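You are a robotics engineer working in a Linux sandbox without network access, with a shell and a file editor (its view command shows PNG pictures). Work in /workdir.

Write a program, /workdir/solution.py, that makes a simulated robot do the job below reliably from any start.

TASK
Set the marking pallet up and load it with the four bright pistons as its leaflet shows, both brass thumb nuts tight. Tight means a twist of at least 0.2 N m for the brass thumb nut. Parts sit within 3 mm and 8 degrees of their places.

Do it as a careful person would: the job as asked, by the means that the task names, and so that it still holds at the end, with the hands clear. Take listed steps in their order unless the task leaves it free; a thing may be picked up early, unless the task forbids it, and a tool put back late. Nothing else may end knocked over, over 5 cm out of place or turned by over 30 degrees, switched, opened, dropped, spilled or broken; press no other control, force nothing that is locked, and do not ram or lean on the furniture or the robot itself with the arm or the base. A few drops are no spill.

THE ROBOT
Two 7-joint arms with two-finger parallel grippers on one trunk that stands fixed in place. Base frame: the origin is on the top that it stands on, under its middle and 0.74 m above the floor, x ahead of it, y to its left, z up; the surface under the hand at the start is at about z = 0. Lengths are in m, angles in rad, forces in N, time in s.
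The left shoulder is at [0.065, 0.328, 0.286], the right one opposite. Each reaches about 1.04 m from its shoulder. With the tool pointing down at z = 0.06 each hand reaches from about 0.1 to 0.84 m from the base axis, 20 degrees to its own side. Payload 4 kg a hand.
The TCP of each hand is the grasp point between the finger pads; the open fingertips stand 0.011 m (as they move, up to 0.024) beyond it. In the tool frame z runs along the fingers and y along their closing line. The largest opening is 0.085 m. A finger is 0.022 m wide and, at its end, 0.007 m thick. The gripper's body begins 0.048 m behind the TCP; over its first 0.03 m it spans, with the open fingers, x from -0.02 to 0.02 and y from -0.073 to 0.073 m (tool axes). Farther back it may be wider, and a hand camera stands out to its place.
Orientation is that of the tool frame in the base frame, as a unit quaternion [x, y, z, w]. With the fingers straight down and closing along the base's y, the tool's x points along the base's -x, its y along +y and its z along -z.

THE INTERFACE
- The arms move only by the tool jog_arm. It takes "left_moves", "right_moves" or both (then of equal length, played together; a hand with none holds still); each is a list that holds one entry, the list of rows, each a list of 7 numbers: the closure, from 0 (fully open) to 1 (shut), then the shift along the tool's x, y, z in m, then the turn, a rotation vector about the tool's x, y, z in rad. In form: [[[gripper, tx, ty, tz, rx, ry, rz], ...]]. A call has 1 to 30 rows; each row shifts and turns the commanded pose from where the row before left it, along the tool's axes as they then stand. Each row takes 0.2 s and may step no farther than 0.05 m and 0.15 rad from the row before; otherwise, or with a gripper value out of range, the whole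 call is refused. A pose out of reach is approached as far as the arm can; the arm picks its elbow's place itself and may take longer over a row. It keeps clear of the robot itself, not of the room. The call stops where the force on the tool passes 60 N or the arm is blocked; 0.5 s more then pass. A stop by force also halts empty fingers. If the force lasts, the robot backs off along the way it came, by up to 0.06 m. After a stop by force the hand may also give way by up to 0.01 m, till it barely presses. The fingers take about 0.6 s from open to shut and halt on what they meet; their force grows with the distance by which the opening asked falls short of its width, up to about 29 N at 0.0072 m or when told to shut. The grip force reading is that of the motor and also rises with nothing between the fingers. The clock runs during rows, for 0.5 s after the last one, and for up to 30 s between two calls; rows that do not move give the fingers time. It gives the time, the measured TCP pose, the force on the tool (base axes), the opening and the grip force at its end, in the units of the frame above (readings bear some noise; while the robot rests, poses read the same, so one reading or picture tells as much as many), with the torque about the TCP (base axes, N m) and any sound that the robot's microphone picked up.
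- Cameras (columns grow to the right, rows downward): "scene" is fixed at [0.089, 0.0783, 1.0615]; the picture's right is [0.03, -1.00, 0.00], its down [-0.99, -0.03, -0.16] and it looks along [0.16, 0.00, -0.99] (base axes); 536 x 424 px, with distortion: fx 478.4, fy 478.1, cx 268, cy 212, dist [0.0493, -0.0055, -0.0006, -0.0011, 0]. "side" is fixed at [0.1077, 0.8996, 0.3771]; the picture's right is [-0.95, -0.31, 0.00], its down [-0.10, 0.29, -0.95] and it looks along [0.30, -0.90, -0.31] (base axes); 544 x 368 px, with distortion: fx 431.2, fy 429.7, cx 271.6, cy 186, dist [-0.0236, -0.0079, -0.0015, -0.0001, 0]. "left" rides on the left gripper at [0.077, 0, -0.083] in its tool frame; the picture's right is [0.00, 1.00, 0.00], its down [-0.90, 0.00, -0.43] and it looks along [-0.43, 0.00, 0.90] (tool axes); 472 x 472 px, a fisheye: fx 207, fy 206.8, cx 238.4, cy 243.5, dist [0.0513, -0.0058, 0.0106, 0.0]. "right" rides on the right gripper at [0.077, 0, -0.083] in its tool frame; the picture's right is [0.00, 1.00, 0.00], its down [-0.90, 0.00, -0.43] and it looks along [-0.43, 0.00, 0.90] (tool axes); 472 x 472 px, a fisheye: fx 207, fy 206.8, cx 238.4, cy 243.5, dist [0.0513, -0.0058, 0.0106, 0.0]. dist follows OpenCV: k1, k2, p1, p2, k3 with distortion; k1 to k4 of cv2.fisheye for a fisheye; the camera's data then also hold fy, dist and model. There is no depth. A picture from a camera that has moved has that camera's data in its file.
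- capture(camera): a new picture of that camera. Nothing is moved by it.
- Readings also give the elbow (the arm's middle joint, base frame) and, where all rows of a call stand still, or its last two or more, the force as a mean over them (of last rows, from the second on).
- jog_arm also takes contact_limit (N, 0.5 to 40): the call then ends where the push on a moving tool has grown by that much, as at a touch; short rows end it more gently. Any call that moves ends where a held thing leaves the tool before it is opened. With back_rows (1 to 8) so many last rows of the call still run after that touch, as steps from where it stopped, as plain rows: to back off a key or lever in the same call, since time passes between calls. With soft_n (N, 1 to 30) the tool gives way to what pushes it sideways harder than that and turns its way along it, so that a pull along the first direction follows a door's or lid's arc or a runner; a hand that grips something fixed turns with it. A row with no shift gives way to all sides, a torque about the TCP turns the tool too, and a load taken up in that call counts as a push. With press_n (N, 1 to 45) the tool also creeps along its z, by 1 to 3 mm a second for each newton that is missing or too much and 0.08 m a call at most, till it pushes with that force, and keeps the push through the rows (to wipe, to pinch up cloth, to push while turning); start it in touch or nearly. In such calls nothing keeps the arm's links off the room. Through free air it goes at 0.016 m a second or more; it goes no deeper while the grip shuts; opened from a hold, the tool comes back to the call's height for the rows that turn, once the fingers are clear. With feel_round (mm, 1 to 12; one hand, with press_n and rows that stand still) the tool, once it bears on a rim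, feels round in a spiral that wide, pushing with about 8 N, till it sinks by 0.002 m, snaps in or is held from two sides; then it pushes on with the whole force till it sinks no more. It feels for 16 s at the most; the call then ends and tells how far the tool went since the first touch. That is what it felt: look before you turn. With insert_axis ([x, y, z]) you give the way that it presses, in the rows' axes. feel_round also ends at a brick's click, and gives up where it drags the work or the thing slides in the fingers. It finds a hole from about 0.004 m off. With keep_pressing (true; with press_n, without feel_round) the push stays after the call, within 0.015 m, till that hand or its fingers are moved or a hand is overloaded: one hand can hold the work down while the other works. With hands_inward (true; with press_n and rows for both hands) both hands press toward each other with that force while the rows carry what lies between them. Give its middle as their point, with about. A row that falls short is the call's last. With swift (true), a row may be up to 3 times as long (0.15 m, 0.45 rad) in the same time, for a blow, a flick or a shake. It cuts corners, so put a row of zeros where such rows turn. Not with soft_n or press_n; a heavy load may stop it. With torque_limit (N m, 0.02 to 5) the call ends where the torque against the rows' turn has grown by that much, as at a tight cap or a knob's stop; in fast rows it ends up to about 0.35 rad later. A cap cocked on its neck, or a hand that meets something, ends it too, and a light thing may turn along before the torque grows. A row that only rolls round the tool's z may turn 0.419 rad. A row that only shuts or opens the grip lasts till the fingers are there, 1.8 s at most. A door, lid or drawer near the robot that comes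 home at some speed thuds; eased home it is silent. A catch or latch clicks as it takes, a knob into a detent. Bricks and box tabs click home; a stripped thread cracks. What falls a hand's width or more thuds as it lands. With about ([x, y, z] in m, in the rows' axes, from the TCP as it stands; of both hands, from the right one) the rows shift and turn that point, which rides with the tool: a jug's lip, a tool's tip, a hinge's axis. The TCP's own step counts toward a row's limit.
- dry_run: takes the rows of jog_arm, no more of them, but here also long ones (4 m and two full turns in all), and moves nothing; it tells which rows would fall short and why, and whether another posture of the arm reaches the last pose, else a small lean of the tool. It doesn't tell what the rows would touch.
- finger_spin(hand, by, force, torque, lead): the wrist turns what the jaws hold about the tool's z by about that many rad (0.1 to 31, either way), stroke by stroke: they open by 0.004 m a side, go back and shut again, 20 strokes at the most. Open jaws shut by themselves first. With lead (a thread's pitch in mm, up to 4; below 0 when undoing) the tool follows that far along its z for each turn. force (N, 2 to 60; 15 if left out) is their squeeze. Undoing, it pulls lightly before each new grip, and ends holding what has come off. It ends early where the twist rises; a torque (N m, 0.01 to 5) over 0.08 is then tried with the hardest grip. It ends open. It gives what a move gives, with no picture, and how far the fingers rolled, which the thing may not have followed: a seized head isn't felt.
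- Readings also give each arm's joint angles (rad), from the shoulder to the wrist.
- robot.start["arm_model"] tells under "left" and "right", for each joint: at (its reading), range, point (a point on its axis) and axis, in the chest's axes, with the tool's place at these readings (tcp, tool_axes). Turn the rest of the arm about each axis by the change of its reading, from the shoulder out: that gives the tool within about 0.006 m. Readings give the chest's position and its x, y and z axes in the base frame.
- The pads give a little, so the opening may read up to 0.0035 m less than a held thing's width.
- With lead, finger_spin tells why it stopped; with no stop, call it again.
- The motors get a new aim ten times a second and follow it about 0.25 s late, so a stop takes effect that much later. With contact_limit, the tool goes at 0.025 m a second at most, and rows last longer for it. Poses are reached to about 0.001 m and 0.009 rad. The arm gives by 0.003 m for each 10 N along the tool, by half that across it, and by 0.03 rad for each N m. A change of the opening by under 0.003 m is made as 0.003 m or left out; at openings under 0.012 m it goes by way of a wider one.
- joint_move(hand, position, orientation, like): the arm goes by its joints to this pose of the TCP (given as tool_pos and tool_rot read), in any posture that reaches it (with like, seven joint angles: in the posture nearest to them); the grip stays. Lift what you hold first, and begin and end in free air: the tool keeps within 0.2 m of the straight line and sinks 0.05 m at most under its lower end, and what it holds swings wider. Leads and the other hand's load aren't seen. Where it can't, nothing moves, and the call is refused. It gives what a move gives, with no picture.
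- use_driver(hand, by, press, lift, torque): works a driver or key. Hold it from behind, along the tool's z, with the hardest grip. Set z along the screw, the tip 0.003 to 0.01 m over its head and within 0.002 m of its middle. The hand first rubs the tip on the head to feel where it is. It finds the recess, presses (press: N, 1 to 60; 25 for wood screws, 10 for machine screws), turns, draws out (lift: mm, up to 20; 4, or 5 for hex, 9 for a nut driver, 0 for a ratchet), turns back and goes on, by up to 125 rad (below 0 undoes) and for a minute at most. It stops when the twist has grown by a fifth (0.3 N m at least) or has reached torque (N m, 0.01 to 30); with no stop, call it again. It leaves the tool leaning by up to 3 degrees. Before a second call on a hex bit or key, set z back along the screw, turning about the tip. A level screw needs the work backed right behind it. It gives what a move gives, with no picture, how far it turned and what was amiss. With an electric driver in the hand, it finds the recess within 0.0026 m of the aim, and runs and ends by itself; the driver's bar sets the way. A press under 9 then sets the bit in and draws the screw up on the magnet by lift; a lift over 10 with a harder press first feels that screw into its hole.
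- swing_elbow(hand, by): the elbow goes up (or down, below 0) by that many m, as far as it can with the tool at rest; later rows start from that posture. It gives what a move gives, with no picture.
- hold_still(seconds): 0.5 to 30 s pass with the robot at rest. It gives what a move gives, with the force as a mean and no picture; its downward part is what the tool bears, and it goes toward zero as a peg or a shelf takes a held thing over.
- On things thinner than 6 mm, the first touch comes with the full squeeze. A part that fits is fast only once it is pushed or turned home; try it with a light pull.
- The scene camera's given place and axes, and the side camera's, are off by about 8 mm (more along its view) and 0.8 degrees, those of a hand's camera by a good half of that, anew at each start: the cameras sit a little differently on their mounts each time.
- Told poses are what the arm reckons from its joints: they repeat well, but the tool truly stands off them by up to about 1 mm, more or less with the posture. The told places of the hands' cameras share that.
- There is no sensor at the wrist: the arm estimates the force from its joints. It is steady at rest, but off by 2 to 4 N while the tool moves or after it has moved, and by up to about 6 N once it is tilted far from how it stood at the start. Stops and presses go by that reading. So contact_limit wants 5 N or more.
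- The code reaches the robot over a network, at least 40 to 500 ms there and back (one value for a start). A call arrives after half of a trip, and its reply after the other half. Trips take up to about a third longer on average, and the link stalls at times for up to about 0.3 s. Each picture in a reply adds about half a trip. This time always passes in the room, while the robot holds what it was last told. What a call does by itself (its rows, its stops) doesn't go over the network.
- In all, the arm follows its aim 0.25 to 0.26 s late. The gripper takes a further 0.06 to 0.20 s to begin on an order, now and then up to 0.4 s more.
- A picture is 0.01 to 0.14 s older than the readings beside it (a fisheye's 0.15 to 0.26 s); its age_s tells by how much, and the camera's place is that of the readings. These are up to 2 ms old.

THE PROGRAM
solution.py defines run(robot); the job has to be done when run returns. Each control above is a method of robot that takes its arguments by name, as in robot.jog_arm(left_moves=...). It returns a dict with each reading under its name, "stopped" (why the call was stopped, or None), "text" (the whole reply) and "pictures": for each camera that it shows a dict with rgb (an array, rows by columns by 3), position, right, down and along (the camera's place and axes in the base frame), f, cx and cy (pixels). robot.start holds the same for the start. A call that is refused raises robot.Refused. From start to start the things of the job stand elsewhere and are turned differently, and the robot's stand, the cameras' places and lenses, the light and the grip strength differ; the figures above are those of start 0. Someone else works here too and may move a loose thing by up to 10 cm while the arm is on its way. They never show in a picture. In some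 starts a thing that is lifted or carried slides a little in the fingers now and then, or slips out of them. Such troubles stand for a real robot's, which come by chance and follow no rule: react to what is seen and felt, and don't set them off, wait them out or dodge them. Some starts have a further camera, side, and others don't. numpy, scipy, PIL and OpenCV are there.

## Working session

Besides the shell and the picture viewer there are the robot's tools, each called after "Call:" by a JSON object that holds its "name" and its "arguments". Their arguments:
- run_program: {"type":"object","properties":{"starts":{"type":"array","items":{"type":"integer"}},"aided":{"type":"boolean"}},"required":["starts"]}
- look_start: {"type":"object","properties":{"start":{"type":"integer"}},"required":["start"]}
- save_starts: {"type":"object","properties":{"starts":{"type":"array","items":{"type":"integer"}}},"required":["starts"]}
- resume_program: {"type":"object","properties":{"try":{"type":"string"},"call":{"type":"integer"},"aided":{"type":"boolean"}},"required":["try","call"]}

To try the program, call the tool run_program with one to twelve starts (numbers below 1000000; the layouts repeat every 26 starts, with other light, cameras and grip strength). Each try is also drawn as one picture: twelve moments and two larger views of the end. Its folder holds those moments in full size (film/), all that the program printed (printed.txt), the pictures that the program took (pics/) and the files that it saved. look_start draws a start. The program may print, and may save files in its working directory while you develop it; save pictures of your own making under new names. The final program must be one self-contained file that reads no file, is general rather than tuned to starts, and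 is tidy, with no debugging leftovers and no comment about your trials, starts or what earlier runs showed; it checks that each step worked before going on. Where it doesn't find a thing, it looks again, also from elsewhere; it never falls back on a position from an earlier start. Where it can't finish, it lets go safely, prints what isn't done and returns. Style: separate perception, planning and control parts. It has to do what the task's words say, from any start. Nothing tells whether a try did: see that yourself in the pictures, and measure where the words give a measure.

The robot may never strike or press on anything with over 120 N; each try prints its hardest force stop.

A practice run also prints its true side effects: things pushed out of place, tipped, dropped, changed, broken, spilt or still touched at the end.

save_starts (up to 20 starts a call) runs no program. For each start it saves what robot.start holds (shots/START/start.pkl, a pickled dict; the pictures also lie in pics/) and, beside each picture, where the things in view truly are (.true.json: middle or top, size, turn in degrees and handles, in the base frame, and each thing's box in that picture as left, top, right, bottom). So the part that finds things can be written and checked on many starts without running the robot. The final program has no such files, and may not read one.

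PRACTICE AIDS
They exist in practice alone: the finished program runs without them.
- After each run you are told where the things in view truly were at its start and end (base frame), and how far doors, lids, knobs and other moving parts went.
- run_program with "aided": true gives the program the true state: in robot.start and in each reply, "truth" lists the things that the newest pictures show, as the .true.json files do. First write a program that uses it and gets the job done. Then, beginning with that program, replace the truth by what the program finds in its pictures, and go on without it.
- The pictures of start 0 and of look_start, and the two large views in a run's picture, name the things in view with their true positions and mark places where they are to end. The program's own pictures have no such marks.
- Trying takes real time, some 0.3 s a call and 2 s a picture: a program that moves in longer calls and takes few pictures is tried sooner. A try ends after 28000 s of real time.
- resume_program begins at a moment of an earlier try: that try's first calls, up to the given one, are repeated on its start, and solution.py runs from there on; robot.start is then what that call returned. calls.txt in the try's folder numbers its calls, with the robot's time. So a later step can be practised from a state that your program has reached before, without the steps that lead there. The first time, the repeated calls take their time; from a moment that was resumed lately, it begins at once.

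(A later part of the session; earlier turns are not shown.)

```bash
cd /workdir; cat src/65_planner.py src/70_arm.py
```

```text
# ======================================================================================
# Planning: grasps and viewpoints
# ======================================================================================

YAWS = np.radians(np.arange(0, 360, 15))
PITCHES = (0, 8, 15, 22, 30, 40, 50, 60, 72, 90, 120, 150)
CARRY_HEIGHT, HOVER = 0.12, 0.07
PLAY, LEAST_ROOM = 0.009, 0.0012


def lean_cost(angle):
    return 0.5 * (angle / math.radians(25)) ** 2


def pad_fits(kind, length, width, pitch):
    """Costs and poses, closing along y, in which the pads cover a good part of a face."""
    low, high = np.array(kind.face[1:]) * MM
    across = np.linspace(-1, 1, 9) * min(length / 2, 0.45 * PAD_WIDTH)
    face, below = (np.stack(np.broadcast_arrays(across[:, None], 0, heights), axis=-1).reshape(-1, 3)
                   for heights in (np.linspace(low, high, 12), low - np.linspace(0.6, 8, 6) * MM))
    tip, matrix, options = fingertip(width), turn(Y, math.radians(pitch)) @ TOOL_DOWN, []
    for aside, depth in itertools.product((0, -3.5, 3.5, -7, 7), np.arange(0, 14, 0.5)):
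        grasp = pose((low + high) / 2 * Z - matrix @ [aside * MM, 0, tip - depth * MM], matrix)
        on_face, too_low = ((np.abs(p[:, 0]) < PAD_WIDTH / 2) & (p[:, 2] < tip)
                            for p in (apply(inverse(grasp), points) for points in (face, below)))
        if on_face.mean() > 0.42 and (abs(pitch) >= 90 or not too_low.any()):
            options.append((2.5 * (1 - on_face.mean()) + 0.012 * aside ** 2 - 0.002 * depth, aside, depth, grasp))
    chosen = []
    for option in sorted(options, key=lambda o: o[0]):
        if all(option[1] != other[1] or abs(option[2] - other[2]) > 1.9 for other in chosen):
            chosen.append(option)
    return [(cost, grasp) for cost, _, _, grasp in chosen]


@functools.lru_cache(maxsize=None)
def grasps_of(kind):
    """Costs and poses of the tool in a part's axes; a flat handle can also be held by its ends."""
    length, own, found = kind.face[0] * MM, Space(None, kind.model.solid), []
    sides = [(0.0, length, kind.width, 0.0)] + [(np.pi / 2, kind.width, length, 3.0)] * (length > 0)
    for (yaw, along, width, extra), pitch in itertools.product(sides, {s * p for p in PITCHES for s in (-1, 1)}):
        for cost, grasp in pad_fits(kind, along, width, pitch):
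            grasp = flat_pose(0, 0, 0, yaw) @ grasp
            if own.hand_room(grasp, hand_balls(width + PLAY, 0)) > LEAST_ROOM:
                found.append((cost + extra, grasp))
    return found


def approaches(part):
    """Turns of a grasp about the part's axis, skews that the fingers take out as they shut, and costs."""
    kind, frame = part.kind, part.frame
    yaws, rolls = YAWS if kind.is_round else YAWS[::12], [0.0]
    if kind.is_round and 0.2 < tilt_of(frame) < 2.9:
        yaws = yaws + math.atan2(frame[2, 1], frame[2, 0])
    elif not kind.symmetry:
        yaws = yaws - yaw_of(frame)
    elif kind.leans and kind.falls and apply(frame, kind.model.hull)[:, 2].min() < 5 * MM:
        rolls = np.radians([0, -7, 7, -14, 14])
    yaws, rolls = (v.ravel() for v in np.meshgrid(yaws, rolls))
    pivot = pose(np.mean(kind.face[1:]) * MM * Z)
    bore_hidden = np.abs(np.cos(yaws)) * (kind.is_round and kind.symmetry > 0)
    return (pose(matrix=turn(Z, yaws)), pivot @ pose(matrix=turn(X, rolls)) @ inverse(pivot),
            1.5 * bore_hidden + 50 * rolls ** 2)


def squared(kind, hold):
    """How a part sits in the tool's axes once the pads have turned and centred it."""
    across = hold[1, :3] * ([1, 1, 0] if kind.is_round else Y if abs(hold[1, 1]) > 0.7 else X)
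    centre = apply(hold, np.mean(kind.face[1:]) * MM * Z)
    return shifted(turned(hold, swing(hold[:3, :3] @ unit(across), Y), centre), -centre[1] * Y)


def can_spin(hold):
    """Whether a nut that is held like this turns nearly about its own axis as the wrist rolls."""
    return hold[2, 2] < -math.cos(math.radians(9)) and norm(apply(hold, 0.012 * Z)[:2]) < 0.003


def least_lift(kind):
    return max(kind.entry + 0.008, 0.03)


def carry_lift(kind, frame):
    """How far a part in this pose has to rise to be carried."""
    return max(CARRY_HEIGHT - apply(frame, kind.model.hull)[:, 2].min(), 0.04)


@dataclass
class Target:
    """Poses that all put a part at one of its places, or on the bench with the cost of going on from there."""

    frames: np.ndarray
    goal: np.ndarray = None
    cost: float = 0.0

    def tools(self, kind, holds):
        """The tool's poses for each hold; where a round part's turn doesn't matter, it isn't heeded."""
        if kind.is_round and (self.goal is None or not kind.symmetry):
            holds = holds @ pose(matrix=turn(Z, -np.arctan2(holds[:, 1, 0], holds[:, 1, 1])))
        return self.frames @ inverse(holds)[:, None]


def place_target(kind, pallet, goal):
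    yaws = np.arange(kind.symmetry) * 2 * np.pi / kind.symmetry if kind.symmetry else YAWS
    return Target(pallet @ goal @ pose(matrix=turn(Z, yaws)), goal)


def bench_targets(kind, spots, lying):
    """The different ways of putting a part at some spots of the bench, upright or on its side."""
    tipped = turn(Y if kind.is_round else X, lying * np.pi / 2)
    if kind.is_round and not lying:
        ways = [turn(Z, YAWS)]
    else:
        twins = turn(Z, YAWS[::12] if kind.symmetry != 1 else YAWS[:1])
        ways = [turn(Z, yaw) @ tipped @ twins for yaw in YAWS[:24 if lying else 24 // kind.symmetry:3]]
    height = -(kind.model.hull @ tipped[2]).min()
    return [Target(pose(spot + height * Z - turns @ kind.model.middle * [1, 1, 0], turns))
            for spot in spots for turns in ways]


@dataclass
class Station:
    """A pose of the tool at a part, the posture from which it gets there, and the part in the tool's axes."""

    tool: np.ndarray
    entry: np.ndarray
    cost: float
    target: Target
    hold: np.ndarray


class Planner:
    """Chooses how one arm takes, puts and views things."""

    def __init__(self, chain, solid, posture):
        self.space, self.posture = Space(chain, solid), posture

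    def stations(self, width, tools, entries, *onward):
        """Costs of working at these poses, and the postures at their entries."""
        costs, postures = np.full(len(tools), np.inf), np.zeros((len(tools), 7))
        body, leans = hand_balls(width + PLAY, 0), np.pi - tilt_of(tools)
        todo = np.nonzero((apply(tools, body[body[:, 3] > 0.01, :3])[..., 2].min(axis=-1) > 0.01) & (leans < 1.4))[0]
        room = self.space.hand_room(tools[todo], body) if len(todo) else np.zeros(0)
        todo, room = todo[room > LEAST_ROOM], room[room > LEAST_ROOM]
        if len(todo):
            cost, _, postures[todo], *_ = self.space.postures(*(poses[todo] for poses in (tools, entries, *onward)))
            todo, room, cost = (values[np.isfinite(cost)] for values in (todo, room, cost))
        if len(todo):
            ends = np.array([poses[todo] for poses in (entries, *onward)])
            free = self.space.hand_room(ends, hand_balls(width + PLAY, 0.012)).min(axis=0)
            for share in (0.15, 0.35, 0.65):
                room = np.minimum(room, self.space.hand_room(ends + (1 - share) * (tools[todo] - ends), body).min(axis=0))
            cost += lean_cost(leans[todo]) + ramp(room, 0.008, 0) + ramp(free, SIGHT, 0)
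            costs[todo] = np.where((free > 0) & (room > LEAST_ROOM), cost, np.inf)
        return costs, postures

    def drops(self, kind, holds, targets):
        """For each hold and each pose of some targets: the cost, the tool's pose, the entry and the target."""
        tools = np.concatenate([target.tools(kind, holds) for target in targets], axis=1)
        owners = [target for target in targets for _ in target.frames]
        lifts = np.concatenate([[carry_lift(kind, t.frames[0]) * Z] * len(t.frames) for t in targets])
        costs, postures = self.stations(kind.width_in(holds[0]), tools.reshape(-1, 4, 4),
                                        shifted(tools, lifts).reshape(-1, 4, 4))
        costs = costs.reshape(tools.shape[:2]) + [target.cost for target in owners]
        return costs, tools, postures.reshape(*costs.shape, 7), owners

    def placing(self, kind, hold, targets):
        """The best way to put a part, held in this pose of the tool's axes, at one of some targets."""
        (costs,), (tools,), (postures,), owners = self.drops(kind, hold[None], targets)
        costs += 0.5 * travel(postures, self.posture)
        i = np.argmin(costs)
        return Station(tools[i], postures[i], costs[i], owners[i], hold) if np.isfinite(costs[i]) else None

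    def grasps_for(self, kind, targets):
        """Some of the best grasps of each pitch with which a part can be put at one of its places."""
        spins = pose(matrix=turn(Z, YAWS[:1] if not kind.symmetry else YAWS[:12] if kind.is_round else YAWS[::12]))
        found = {}
        for cost, grasp in sorted(grasps_of(kind), key=lambda option: option[0]):
            alike = found.setdefault(tuple(grasp[:3, 2].round(2)), [])
            if (len(alike) < 2 and (kind is not NUT or can_spin(inverse(grasp)))
                    and np.isfinite(self.drops(kind, inverse(spins @ grasp), targets)[0]).any()):
                alike.append((cost, grasp))
        return sum(found.values(), [])

    def picking(self, part, targets, grasps, shunned=(), limit=np.inf):
        """The best way to take a part so that it can then be put at one of some targets."""
        kind, best = part.kind, None
        spins, skews, extra = approaches(part)
        tilts = tilt_of(np.array([part.frame] + [target.frames[0] for target in targets]))
        options = []
        for cost, grasp in grasps:
            leaning = lean_cost(np.pi - tilt_of(grasp) - tilts)
            options.append((cost + leaning[0] + leaning[1:] + [t.cost + 0.3 for t in targets], cost, grasp))
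        for least, grasp_cost, grasp in sorted(options, key=lambda option: option[0].min()):
            hopeful = [target for target, cost in zip(targets, least) if cost < limit and
                       (kind is not NUT or target.goal is None or can_spin(inverse(grasp)))]
            if not hopeful:
                continue
            tools = part.frame @ skews @ spins @ grasp
            costs, postures = self.stations(kind.width_in(inverse(grasp)), tools, tools @ pose(-HOVER * Z),
                                            shifted(tools, least_lift(kind) * Z))
            costs += grasp_cost + extra + 0.3 * travel(postures, self.posture) + 3 * tools[:, 2, 1] ** 2
            for tool in shunned:
                costs += [5.0 * (gap(tool, other)[0] < 0.02 and gap(tool, other)[1] < 0.4) for other in tools]
            usable = [i for i in np.argsort(costs)[:48 // len(hopeful[0].frames)] if costs[i] < limit]
            if usable:
                holds = inverse(spins[usable] @ grasp)
                totals, _, ends, owners = self.drops(kind, holds, hopeful)
                totals += costs[usable, None] + 0.3 * travel(postures[usable, None], ends)
                i, j = np.unravel_index(np.argmin(totals), totals.shape)
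                if totals[i, j] < limit:
                    limit = totals[i, j]
                    best = Station(tools[usable[i]], postures[usable[i]], limit, owners[j], holds[i])
        return best

    def widest_opening(self, width, tool):
        """How far the fingers can be opened round a part without meeting its neighbours."""
        for play in (0.026, 0.02, 0.014):
            if self.space.hand_room(tool, hand_balls(width + play, 0)) > 0.004:
                return width + play
        return width + PLAY

    def vantage(self, point, distance, yaw=None, pitch=0.0, bearing=(0.0, 0.0)):
        """A posture that shows a point, near a wished yaw and pitch of the tool and at a bearing in its x and y."""
        yaws, pitches, scales = (v.ravel() for v in np.meshgrid(
            YAWS, np.radians([0, -15, 15, -30, 30, -45, 45]), [1, 1.3]))
        matrices = turn(Z, yaws) @ turn(Y, pitches) @ TOOL_DOWN
        eyes = point - matrices @ unit([*np.tan(bearing), 1]) * (distance * scales)[:, None]
        tools = pose(eyes - matrices @ HAND_CAMERA, matrices)
        wishes = 6 * (pitches - pitch) ** 2 + 3 * (scales - 1) + (0 if yaw is None else 2 * wrap(yaws - yaw) ** 2)
        wishes += 20 * np.maximum(0, self.space.chain.shoulder[0] + 0.08 - tools[:, 0, 3])
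        wishes[self.space.hand_room(tools, hand_balls(FULL_OPENING, 0.014)) < ROUTE_MARGIN] = np.inf
        order = [i for i in np.argsort(wishes) if np.isfinite(wishes[i])
                 and self.space.solid.entry(eyes[i], point) > 1 - 0.07 / distance]
        for chunk in np.array_split(order, len(order) // 48 + 1):
            if len(chunk):
                costs, postures = self.space.postures(tools[chunk])
                costs += wishes[chunk] + 0.8 * travel(postures, self.posture)
                if np.isfinite(costs.min()):
                    return postures[np.argmin(costs)]
        return None


def rest_posture(chain, solid):
    """A posture that holds an arm high and out to its own side."""
    bearings = math.copysign(1, chain.shoulder[1]) * np.radians([50, 35, 65, 20, 0])
    postures = (RAISED + [(bearing, lean, 0, 0, 0, 0, 0) for lean in (0, 0.2) for bearing in bearings]) * chain.sense
    room = Space(chain, solid).room(postures, hand_balls(FULL_OPENING, 0.014))
    return postures[np.argmax(np.minimum(room, 0.025))]


def spare_spots(scene, part, chains):
    """Free places on the bench, within easy reach, where a part can be stood to be gripped anew."""
    cells = scene.ground.bare_spots()
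    things = scene.obstacles(part)[1:]
    room = np.minimum(things.distance(cells + 0.01 * Z), things.distance(cells + 0.1 * Z) - 0.03)
    reach = np.min([np.abs(norm((cells - chain.shoulder)[:, :2]) - 0.45) for chain in chains], axis=0)
    girth = norm(part.kind.model.hull[:, :2]).max()
    costs = 40 * np.maximum(0, girth + 0.045 - room) + 30 * reach ** 2 + norm(cells - scene.pallet[:3, 3])
    costs[room < girth + 0.008] = np.inf
    spots = []
    while len(spots) < 4 and np.isfinite(costs.min(initial=np.inf)):
        cell = cells[np.argmin(costs)]
        spots.append(cell)
        costs[norm(cells - cell) < 0.1] = np.inf
    return spots
# ======================================================================================
# Control: the arms
# ======================================================================================

LEG = 1.1


class Trouble(Exception):
    """A step did not go as planned; it may go better when tried again."""


class Stuck(Exception):
    """A step failed in a way that trying again would not mend."""


class Arm:
    """One arm's readings and moves, and what it holds."""

    def __init__(self, rig, side, start):
        self.rig, self.side = rig, side
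        self.chain = Chain(start["arm_model"][side], start["chest position"])
        self.read(start)
        self.aim, self.closure = self.tool, 0.0
        self.mount = self.rest = self.kind = self.hold = None

    def read(self, reply):
        turn_now = Rotation.from_quat(reply[self.side + "_tool_rot"]).as_matrix()
        self.tool = pose(reply[self.side + "_tool_pos"], turn_now)
        self.posture = np.array(reply[self.side + "_joint angles"], float)
        self.force = np.array(reply[self.side + "_ft_force"], float)
        self.torque = np.array(reply[self.side + "_torque"], float)
        self.opening = float(reply[self.side + "_opening"])

    def solid(self, posture=None):
        if posture is None:
            return arm_solid(self.chain, self.posture) + (hand_solid(self.opening) + camera_mounts()).moved(self.tool)
        hand = hand_solid(FULL_OPENING) + camera_mounts()
        return arm_solid(self.chain, posture) + hand.moved(self.chain.tool(posture))

    def load(self):
        return self.kind.model.solid.moved(self.hold) if self.kind else Solid()

    def balls(self):
        return np.vstack([hand_balls(round(self.opening, 3), 0.012), self.load().balls(0.008)])

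    def has_lost_load(self):
        width = self.kind.width_in(self.hold) if self.kind else 0.0
        return self.opening < min(width - 0.004, 0.6 * width + 0.01)

    def play(self, rows, **options):
        """Plays rows of shifts and turns; gives why they were stopped, if they were."""
        for first in range(0, len(rows), 30):
            moves = [[[self.closure, *map(float, row)] for row in rows[first:first + 30]]]
            reply = self.rig.call("jog_arm", **{self.side + "_moves": moves}, **options)
            if reply["stopped"] or "commanded pose" in reply["text"] or "press_n" in options:
                self.aim = self.tool
                return reply["stopped"] or "the pose was not reached"
        return None

    def jog(self, goal, step=0.03, spin=0.12, pause=0, **options):
        """Goes straight to a pose; gives why it was stopped, if it was."""
        distance, angle = gap(self.aim, goal)
        way = between(self.aim, goal, np.linspace(0, 1, 2 + int(max(distance / step, angle / spin))))
        rows = [(*move[:3, 3], *rotvec(move[:3, :3])) for move in inverse(way[:-1]) @ way[1:]]
        start, self.aim = self.aim, goal
        stopped = self.play(rows + [np.zeros(6)] * pause, **options)
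        if stopped and "row's line" in stopped and distance > MM:
            self.aim = between(start, goal, (self.tool - start)[:3, 3] @ (goal - start)[:3, 3] / distance ** 2)
        return stopped

    def rise(self, height, **options):
        stopped = self.jog(shifted(self.aim, height * Z), **options)
        if height > 0.02 and gap(self.aim, self.tool)[0] > 1.4 * MM:
            self.aim = self.tool
        return stopped

    def set_opening(self, opening):
        self.closure = float(np.clip(1 - opening / FULL_OPENING, 0, 1))
        self.play([np.zeros(6)])

    def follow(self, route):
        """Goes by the joints from posture to posture; tells whether it got there."""
        for posture in route:
            legs = 1 + int(np.abs(posture - self.posture)[:6].max() / LEG)
            for leg in np.linspace(self.posture, posture, legs + 1)[1:]:
                tool = self.chain.tool(leg)
                try:
                    reply = self.rig.call(
                        "joint_move", hand=self.side, position=tool[:3, 3].tolist(), like=leg.tolist(),
                        orientation=Rotation.from_matrix(tool[:3, :3]).as_quat().tolist())
                except Trouble:
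                    return False
                self.aim = self.tool if reply["stopped"] else tool
                if reply["stopped"] or travel(self.posture, leg) > 0.12:
                    return False
        return True

    def feel_for_hole(self, force, radius):
        """Presses the held part straight down and feels round till it sinks."""
        self.play([np.zeros(6)] * 2, press_n=force, feel_round=radius / MM, insert_axis=(-self.tool[2, :3]).tolist())

    def spin(self, angle, torque, pitch):
        """Screws what lies between the fingers on; tells whether it came to a stop."""
        reply = self.rig.call("finger_spin", hand=self.side, by=angle, force=15, torque=torque, lead=pitch)
        self.aim, self.closure = self.tool, 1 - self.opening / FULL_OPENING
        return "twist" in reply["text"] or bool(reply["stopped"])

    def make_room_to_roll(self, angle):
        """Rolls the open hand back if its last joint is too near its limit to roll on by an angle."""
        if self.posture[6] + angle > self.chain.high[6] - 0.1:
            self.jog(self.aim @ flat_pose(0, 0, 0, -angle))


class Rig:
    """The robot: passes calls on, keeps the arms' readings and takes pictures."""

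    def __init__(self, robot):
        self.robot = robot
        self.arms = [Arm(self, side, robot.start) for side in ("left", "right")]
        self.stand = stand_solid([arm.chain for arm in self.arms])

    def call(self, name, **arguments):
        try:
            reply = getattr(self.robot, name)(**arguments)
        except self.robot.Refused as refusal:
            raise Trouble(f"the robot refused {name}: {refusal}") from refusal
        for arm in self.arms:
            arm.read(reply)
        return reply

    def other(self, arm):
        return next(other for other in self.arms if other is not arm)

    def view(self, picture):
        body = self.stand + joined(arm.solid() for arm in self.arms)
        return View(picture, body[body.distances(np.array(picture["position"], float)) > 0.012])

    def capture(self, camera):
        return self.view(self.robot.capture(camera=camera)["pictures"][camera])

    def look(self, arm):
        view = self.capture(arm.side)
        if arm.mount is not None:
            view.frame, view.trust = view.told @ arm.mount, 1
        return view
```

```bash
cd /workdir; cat src/75_scout.py src/80_handler.py src/90_job.py
```

```text
# ======================================================================================
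# Control: getting about and looking
# ======================================================================================

CALIBRATION_VIEWS = ((0.36, 0, 0, (0, 0)), (0.25, -70, 0, (0, 22)), (0.19, -150, 0, (-12, 0)),
                     (0.25, 0, -15, (10, 0)), (0.25, 70, 0, (0, -22)))


class Scout:
    """Takes the arms through free space, and keeps the scene up to date from their cameras."""

    def __init__(self, robot):
        self.rig, self.scene = Rig(robot), Scene()
        self.cameras = list(robot.start["pictures"])
        self.first_views = [self.rig.view(picture) for picture in robot.start["pictures"].values()]
        self.arm = None

    def planner(self, arm, but=None):
        other = self.rig.other(arm)
        solid = self.scene.obstacles(but) + self.rig.stand + other.solid(other.rest)
        return Planner(arm.chain, solid, arm.posture)

    def reach(self, arm, posture):
        """Takes an arm to a posture by a free route; tells whether it got there."""
        for _ in range(3):
            solid = self.scene.obstacles() + self.rig.stand + self.rig.other(arm).solid()
            route = Space(arm.chain, solid).route(arm.posture, posture, arm.balls())
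            if route is not None and arm.follow(route):
                return True
            self.check_load(arm)
            if arm.tool[2, 3] < 2 * CARRY_HEIGHT:
                arm.rise(0.03, step=0.005, contact_limit=12)
            elif route is None:
                break
        return False

    def go(self, arm, posture):
        if not self.reach(arm, posture):
            raise Trouble("found no way for the arm")
        self.check_load(arm)

    def check_load(self, arm):
        if arm.has_lost_load():
            name, arm.kind = arm.kind.name, None
            self.scene.expect_change(arm.tool[:3, 3])
            raise Trouble(f"the {name} slipped out of the fingers")

    def park(self, arm):
        if travel(arm.posture, arm.rest) > 0.1:
            self.go(arm, arm.rest)

    def employ(self, arm):
        """Clears the way for one arm, and measures its camera if that is still to do."""
        self.park(self.rig.other(arm))
        if arm.mount is None:
            self.calibrate(arm)
        self.arm = arm

    def view_from(self, arm, point, distance, **wishes):
        """A picture of a point, or None if the arm can't get where it would show it."""
        posture = self.planner(arm).vantage(point, distance, **wishes)
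        if posture is None or not self.reach(arm, posture):
            return None
        arm.set_opening(FULL_OPENING)
        return self.rig.look(arm)

    def look_at(self, point, distance, focus=None):
        view = self.view_from(self.arm, point, distance)
        if view:
            self.scene.update(view, focus if focus and self.scene.in_sight(view, focus) else None)

    def pallet_views(self, arm, layout, offset=0.0):
        """Pictures of the pallet from distances, yaws, pitches and bearings; yaw 0 faces away from the arm."""
        centre = self.scene.pallet[:3, 3]
        outward = centre - arm.chain.shoulder
        facing = math.atan2(outward[1], outward[0]) + offset
        views = [self.view_from(arm, centre, distance, yaw=facing + math.radians(yaw),
                                pitch=math.radians(pitch), bearing=np.radians(bearing))
                 for distance, yaw, pitch, bearing in layout]
        return [view for view in views if view]

    def calibrate(self, arm):
        """Measures a hand's camera on the pallet, and the pallet with it."""
        scene = self.scene
        for offset in (0.0, 0.5, -0.5):
            views = self.pallet_views(arm, CALIBRATION_VIEWS, offset)
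            if len(views) < 3:
                continue
            pallet = scene.pallet if scene.views else levelled(find_pallet(views[0]).frame)
            mount, fit = calibrate([(view, view.blockers + scene.solids()) for view in views], pallet)
            if fit.support > 0.7:
                break
        else:
            raise Trouble(f"the {arm.side} hand's camera could not be measured")
        arm.mount = mount
        scene.set_pallet(fit.frame)
        for view in views:
            view.trust = 1
        if not scene.views:
            scene.read_layout(self.first_views + views)
        for view in views:
            scene.update(view)

    def find_layout(self):
        """Finds the pallet; where the arms may hide it, they are drawn up and aside for another look."""
        self.scene.read_layout(self.first_views)
        for _ in range(2):
            if self.scene.pallet is None:
                for arm in self.rig.arms:
                    arm.jog(shifted(arm.aim, [0, math.copysign(0.1, arm.chain.shoulder[1]), 0.04]), contact_limit=12)
                self.first_views = [self.rig.capture(camera) for camera in self.cameras]
                self.scene.read_layout(self.first_views)
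        if self.scene.pallet is None:
            raise Trouble("found no pallet")

    def survey(self):
        """Finds the pallet, the kit board and all the parts."""
        scene = self.scene
        self.find_layout()
        for arm in self.rig.arms:
            arm.rest = rest_posture(arm.chain, scene.obstacles() + self.rig.stand)
        self.employ(min(self.rig.arms, key=lambda arm: -arm.chain.shoulder[1] * scene.middle()[1]))
        if scene.kit is not None:
            for along in (0.1, -0.06):
                self.look_at(scene.kit[:3, 3] + along * X, 0.26)
        self.search(STEPS, scene.middle())

    def search(self, kinds, near):
        """Looks at doubtful parts and over the bench, from a point outward, till none of some kinds is missing."""
        scene, spots, checked = self.scene, self.scene.ground.spots, []
        wanted = (scene.obstacles()[1:].distance(spots + 0.03 * Z) > 0) & (self.rig.stand.distance(spots) > 0.01)
        wanted &= (spots[..., 1] < scene.bench_end) & (spots[..., 1] > scene.bench_end - 0.9)
        while missing := [kind for kind in kinds if scene.missing(kind)]:
            doubtful = [part for part in scene.parts if part.kind in missing and not part.trusted
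                        and part.score - 0.3 * norm(part.middle - near) > LIKELY
                        and all(norm(part.middle - point) > 0.04 for point in checked)]
            if doubtful:
                part = max(doubtful, key=lambda p: p.score)
                checked.append(part.middle)
                self.look_at(part.middle, 0.17, part)
            elif (spot := scene.ground.next_search(wanted, near)) is not None:
                self.look_at(spot, 0.27)
            else:
                return

    def inspect(self):
        """Looks at the pallet from two sides, and checks that what was seated still is."""
        views = self.pallet_views(self.arm, ((0.24, -60, 0, (0, 0)), (0.24, 100, 0, (0, 0))))
        for view in views:
            self.scene.follow_pallet(view)
        self.scene.check_seated(views)
        for view in views:
            self.scene.update(view)
# ======================================================================================
# Control: taking and putting parts
# ======================================================================================

REGRASP, ARM_CHANGE, AWKWARD = 2.0, 3.0, 8.0


class Handler:
    """Takes parts and puts them down, and checks each move by sight and by feel."""

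    def __init__(self, scout):
        self.scout, self.rig, self.scene = scout, scout.rig, scout.scene
        self.shunned = []

    # ---- where a part can go ----

    def place_targets(self, part):
        """The open places for a part on which no other part lies."""
        kind, strays = part.kind, joined(other.solid for other in self.scene.strays() if other is not part)
        targets = [place_target(kind, self.scene.pallet, goal) for goal in self.scene.open_goals(kind)]
        return [t for t in targets if strays.distance(apply(t.frames[0], kind.model.hull)).min() > 0]

    def bench_targets(self, part):
        """Ways of putting a part down on the bench; on its side only if it doesn't stand upright now."""
        kind, spots = part.kind, spare_spots(self.scene, part, [arm.chain for arm in self.rig.arms])
        may_lie = 90 in kind.falls and part.fallen
        return bench_targets(kind, spots, False) + bench_targets(kind, spots if may_lie else [], True)

    def stopovers(self, part, places_open):
        """Bench targets from which a part can go on to its place; for a fallen one any will do in the end."""
        kind, targets = part.kind, self.bench_targets(part)
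        for target in targets:
            target.cost = 30 + 10 * tilt_of(target.frames[0]) if part.fallen else np.inf
        for arm in self.rig.arms:
            planner, extra = self.scout.planner(arm, part), REGRASP + ARM_CHANGE * (arm is not self.scout.arm)
            grasps = planner.grasps_for(kind, places_open)
            for target in targets:
                standing = Part(kind, target.frames[0], STEADY)
                station = planner.picking(standing, places_open, grasps, limit=target.cost - extra)
                target.cost = station.cost + extra if station else target.cost
        return [target for target in targets if np.isfinite(target.cost)]

    def best_way(self, part, targets, best=None):
        """The cost, arm and grasp that bring a part to one of some targets, unless a better way is known."""
        for arm in sorted(self.rig.arms, key=lambda arm: arm is not self.scout.arm) if targets else ():
            extra = ARM_CHANGE * (arm is not self.scout.arm)
            station = self.scout.planner(arm, part).picking(
                part, targets, grasps_of(part.kind), self.shunned, best[0] - extra if best else np.inf)
            best = (station.cost + extra, arm, station, targets) if station else best
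        return best

    def choose(self, part):
        """How to take a part: to its place if that can well be done, else to where it can be gripped anew."""
        places_open = self.place_targets(part)
        way = self.best_way(part, places_open)
        if places_open and (not way or way[0] > AWKWARD):
            way = self.best_way(part, self.stopovers(part, places_open), way)
        if not way:
            self.scout.look_at(part.middle, 0.17, part)
            self.scene.expect_change(self.scene.pallet[:3, 3])
            raise Trouble(f"found no way to bring the {part.kind.name} to its place")
        return way[1:]

    # ---- taking ----

    def track(self, arm, part, planned, station):
        """Looks at a part again, and gives the station's pose moved along with it."""
        kind = planned.kind
        self.scene.update(self.rig.look(arm), part)
        if part.goal is not None:
            raise Trouble(f"the {kind.name} is in its place already")
        distance, angle = kind.mismatch(part.frame, planned.frame)
        if part not in self.scene.parts or part.kind is not kind or distance > 0.007 or angle > 0.3:
            self.scene.expect_change(planned.middle)
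            raise Trouble(f"the {kind.name} is not where it was seen")
        return kind.twin(part.frame, planned.frame, kind.is_round) @ inverse(planned.frame) @ station.tool

    def grip(self, arm, part, planned, station, tool):
        """Brings the fingers round a part and shuts them."""
        kind = part.kind
        stopped = arm.jog(tool, step=0.005, pause=1, contact_limit=9)
        if stopped and gap(arm.tool, tool)[0] > 0.003:
            raise Trouble(f"the fingers met something on their way to the {kind.name}")
        tool = self.track(arm, part, planned, station)
        if gap(tool, arm.aim)[0] > MM or gap(tool, arm.aim)[1] > 0.03:
            arm.jog(tool, step=0.003, contact_limit=9)
        hold = squared(kind, inverse(arm.tool) @ part.frame)
        arm.set_opening(0)
        if abs(arm.opening - kind.width_in(hold)) > 0.004:
            part.since = len(self.scene.views)
            arm.set_opening(max(arm.opening, kind.width_in(hold)) + PLAY)
            raise Trouble(f"the fingers did not shut on the {kind.name}")
        self.scene.parts.remove(part)
        arm.kind, arm.hold = kind, hold

    def take(self, part):
        """Takes a part and lifts it; gives the targets at which it can be put."""
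        planned = copy.copy(part)
        arm, station, targets = self.choose(part)
        self.scout.employ(arm)
        self.shunned.append(station.tool)
        self.scout.go(arm, station.entry)
        arm.set_opening(self.scout.planner(arm, part).widest_opening(part.kind.width_in(station.hold), station.tool))
        tool = self.track(arm, part, planned, station)
        if not part.trusted:
            raise Trouble(f"what was taken for a {part.kind.name} does not look like one from near")
        hover = tool @ pose(-HOVER * Z)
        arm.jog(hover)
        try:
            self.grip(arm, part, planned, station, tool)
        except Trouble:
            arm.jog(hover)
            raise
        self.shunned.clear()
        lift = max(least_lift(arm.kind), carry_lift(arm.kind, part.frame))
        if arm.chain.refine(arm.posture, shifted(arm.aim, (lift + 0.02) * Z), 8)[1] > MM:
            lift = least_lift(arm.kind)
        arm.rise(lift, step=0.015)
        self.scout.check_load(arm)
        return targets

    # ---- putting ----

    def measure_hold(self, arm):
        """Looks at the held part and the pallet in one picture."""
        self.scout.check_load(arm)
        view = self.rig.look(arm)
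        fit = self.scene.find_held(view, arm.kind, arm.tool, arm.hold)
        if fit.support > 0.4:
            arm.hold = fit.frame
        view.blockers += arm.load().moved(arm.tool).grown(MM)
        self.scene.follow_pallet(view)
        return view

    def seat_pose(self, arm, station):
        """The tool's pose that has the held part at its target."""
        frame = station.tool @ station.hold
        if station.target.goal is not None:
            frame = arm.kind.twin(self.scene.pallet @ station.target.goal, frame)
        return frame @ inverse(arm.hold)

    def lower(self, arm, seat, into_hole=True):
        """Lets the held part down, feeling for the way in where it catches; tells whether it got there."""
        for attempt in range(3):
            if attempt:
                arm.feel_for_hole(10, 0.003)
            arm.rise(seat[2, 3] - 0.002 - arm.aim[2, 3], step=0.003, contact_limit=arm.kind.push)
            self.scout.check_load(arm)
            if arm.tool[2, 3] - seat[2, 3] < 0.002 or not into_hole:
                return True
        return False

    def insert(self, arm, station):
        """Lines the held part up over its target by sight and lets it down; tells whether it got there."""
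        kind, goal = arm.kind, station.target.goal
        entry = 0.0 if goal is None else kind.entry
        seat = self.seat_pose(arm, station)
        arm.jog(shifted(seat, (arm.aim[2, 3] - seat[2, 3]) * Z))
        arm.jog(shifted(seat, (entry + 0.007) * Z), step=0.005, pause=1, contact_limit=12)
        view = self.measure_hold(arm)
        seat = mouth = self.seat_pose(arm, station)
        if gap(arm.tool, shifted(seat, (entry + 0.007) * Z))[0] > 0.012:
            return False
        if goal is None:
            return self.lower(arm, shifted(seat, -0.004 * Z), False)
        if kind is PIN:
            point = apply(self.scene.pallet, goal[:3, 3])
            mouth = shifted(seat, (self.scene.tab_hole(view, point) - point) * [1, 1, 0])
        arm.jog(shifted(mouth, (entry + 0.002) * Z))
        if kind is PIN:
            if not self.lower(arm, shifted(mouth, (entry - 0.0025) * Z)):
                return False
            arm.jog(shifted(arm.aim, (seat - mouth)[:3, 3]))
        return self.lower(arm, shifted(seat, (kind is NUT) * (THREAD_DEPTH + 0.001) * Z))

    def bring(self, arm, targets):
        """Carries the held part to one of some targets; gives the station if it's ready to be let go there."""
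        for _ in range(3):
            planner = self.scout.planner(arm)
            station = planner.placing(arm.kind, arm.hold, targets) if targets else None
            if station is None or not self.scout.reach(arm, station.entry):
                return None
            arm.play([np.zeros(6)])
            self.measure_hold(arm)
            seat = self.seat_pose(arm, station)
            targets = [t if t.goal is None else place_target(arm.kind, self.scene.pallet, t.goal) for t in targets]
            if gap(seat, station.tool)[0] > 0.02 or gap(seat, station.tool)[1] > 0.2:
                continue
            height = arm.aim[2, 3]
            if self.insert(arm, station):
                return station
            arm.rise(max(0.0, height - arm.aim[2, 3]), step=0.012)
        return None

    def let_go(self, arm, station, fast=False):
        """Opens the fingers, draws them away and, unless it was felt to be fast, looks whether the part is home."""
        kind, goal, frame = arm.kind, station.target.goal, arm.tool @ arm.hold
        if goal is not None:
            frame = kind.twin(self.scene.pallet @ goal, frame, kind.symmetry == 1)
        arm.kind = None
        arm.set_opening(max(arm.opening, kind.width_in(arm.hold) + PLAY))
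        arm.rise(0.05, step=0.012, pause=1)
        view = self.rig.look(arm)
        part = self.scene.find_seated(view, kind, frame)
        self.scene.parts.append(part)
        if fast:
            part.goal = goal
        else:
            self.scene.claim_goal(part, DOUBTFUL)
        if part.goal is None:
            self.scene.update(view, part)
            self.scene.expect_change(frame[:3, 3])
        else:
            self.scene.follow_pallet(view)
        arm.rise(max(0.0, arm.chain.tool(station.entry)[2, 3] - arm.aim[2, 3]))

    def put(self, targets):
        """Puts the held part at one of some targets, or failing that on the bench."""
        arm = self.scout.arm
        station = self.bring(arm, targets)
        if station is None:
            self.put_aside(arm)
        elif arm.kind is not NUT or station.target.goal is None:
            self.let_go(arm, station)
        else:
            self.let_go(arm, station, self.screw_on(arm, station))
            if any(norm((nut.frame - station.target.frames[0])[:2, 3]) < 0.005 for nut in self.scene.loose(NUT)):
                raise Stuck("a thumb nut does not get tight")

    def put_aside(self, arm):
        """Puts the held part on a free spot of the bench, or failing that right where it is."""
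        station = self.bring(arm, self.bench_targets(Part(arm.kind, arm.tool @ arm.hold, LEANING)))
        if station is None:
            arm.rise(-apply(arm.tool, arm.balls()[:, :3])[:, 2].min(), step=0.004, contact_limit=8)
            station = Station(arm.tool, arm.posture, 0.0, Target(None), arm.hold)
        self.let_go(arm, station)

    # ---- the thumb nuts ----

    def felt_twist(self, arm):
        """Turns a nut a little with the hardest grip; its twist is what the wrist loses on letting go."""
        arm.set_opening(0)
        arm.jog(arm.aim @ flat_pose(0, 0, 0, 0.1))
        gripped = arm.torque[2]
        arm.set_opening(NUT.width + PLAY)
        return gripped - arm.torque[2]

    def screw_on(self, arm, station):
        """Spins the nut down its stud and tightens it; tells whether it is felt to be tight."""
        seat = self.seat_pose(arm, station)
        for _ in range(7):
            if arm.spin(25, 1.6 * TIGHT, THREAD_PITCH) and arm.tool[2, 3] - seat[2, 3] < 0.005:
                arm.make_room_to_roll(0.9)
                twists = []
                while len(twists) < 8 and max(twists, default=0) < 1.25 * TIGHT:
                    twists.append(self.felt_twist(arm))
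                if max(twists) > TIGHT:
                    return True
        return False
# ======================================================================================
# Control: the job
# ======================================================================================


class Job:
    """Works through the leaflet's steps in their order."""

    def __init__(self, robot):
        self.scout = Scout(robot)
        self.handler, self.scene = Handler(self.scout), self.scout.scene
        self.inspected = None

    def find(self, kind):
        """The loose parts of a kind, the surest first; looks round where something may have changed."""
        scene, scout = self.scene, self.scout
        changed, scene.changed = scene.changed, None
        if changed is not None and norm(changed[:2] - scene.pallet[:2, 3]) < 0.2:
            scout.inspect()
        if scene.missing(kind):
            scene.ground.searched[:] = False
            scout.search([kind], scene.middle() if changed is None else changed)
        parts = [part for part in scene.loose(kind) if part.trusted or part.score > LIKELY and not part.fallen]
        return sorted(parts, key=lambda part: (not part.trusted, part not in scene.strays(), -part.score))

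    def advance(self, kind):
        """Brings one more part of a kind to its place, or nearer to it."""
        parts = self.find(kind)
        if self.scene.next_kind() is not kind:
            return
        if not parts:
            raise Trouble(f"found no {kind.name}")
        self.handler.put(self.handler.take(parts[0]))

    def work(self):
        """Each step gets some spare tries; all is inspected before the mask hides it."""
        tries = {kind: 5 + 2 * len(kind.goals) for kind in STEPS}
        while (kind := self.scene.next_kind()) and tries[kind]:
            tries[kind] -= 1
            try:
                if kind is MASK and not self.inspected:
                    self.inspected = True
                    self.scout.inspect()
                else:
                    self.advance(kind)
            except Trouble as trouble:
                print(trouble)
                self.free_hands()

    def free_hands(self):
        for arm in self.scout.rig.arms:
            if arm.kind:
                with contextlib.suppress(Trouble):
                    self.handler.put_aside(arm)

    def finish(self):
        """Lets go, takes the hands away and reports."""
        self.free_hands()
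        for arm in self.scout.rig.arms:
            if arm.rest is not None:
                with contextlib.suppress(Trouble):
                    self.scout.park(arm)
        undone = [f"{len(goals)} x {kind.name}" for kind in STEPS if (goals := self.scene.open_goals(kind))]
        print("Not done: " + ", ".join(undone) if undone else "The pallet is set up and loaded; both nuts are tight.")


def run(robot):
    job = Job(robot)
    try:
        job.scout.survey()
        job.work()
    except (Trouble, Stuck) as trouble:
        print(trouble)
    job.finish()
```

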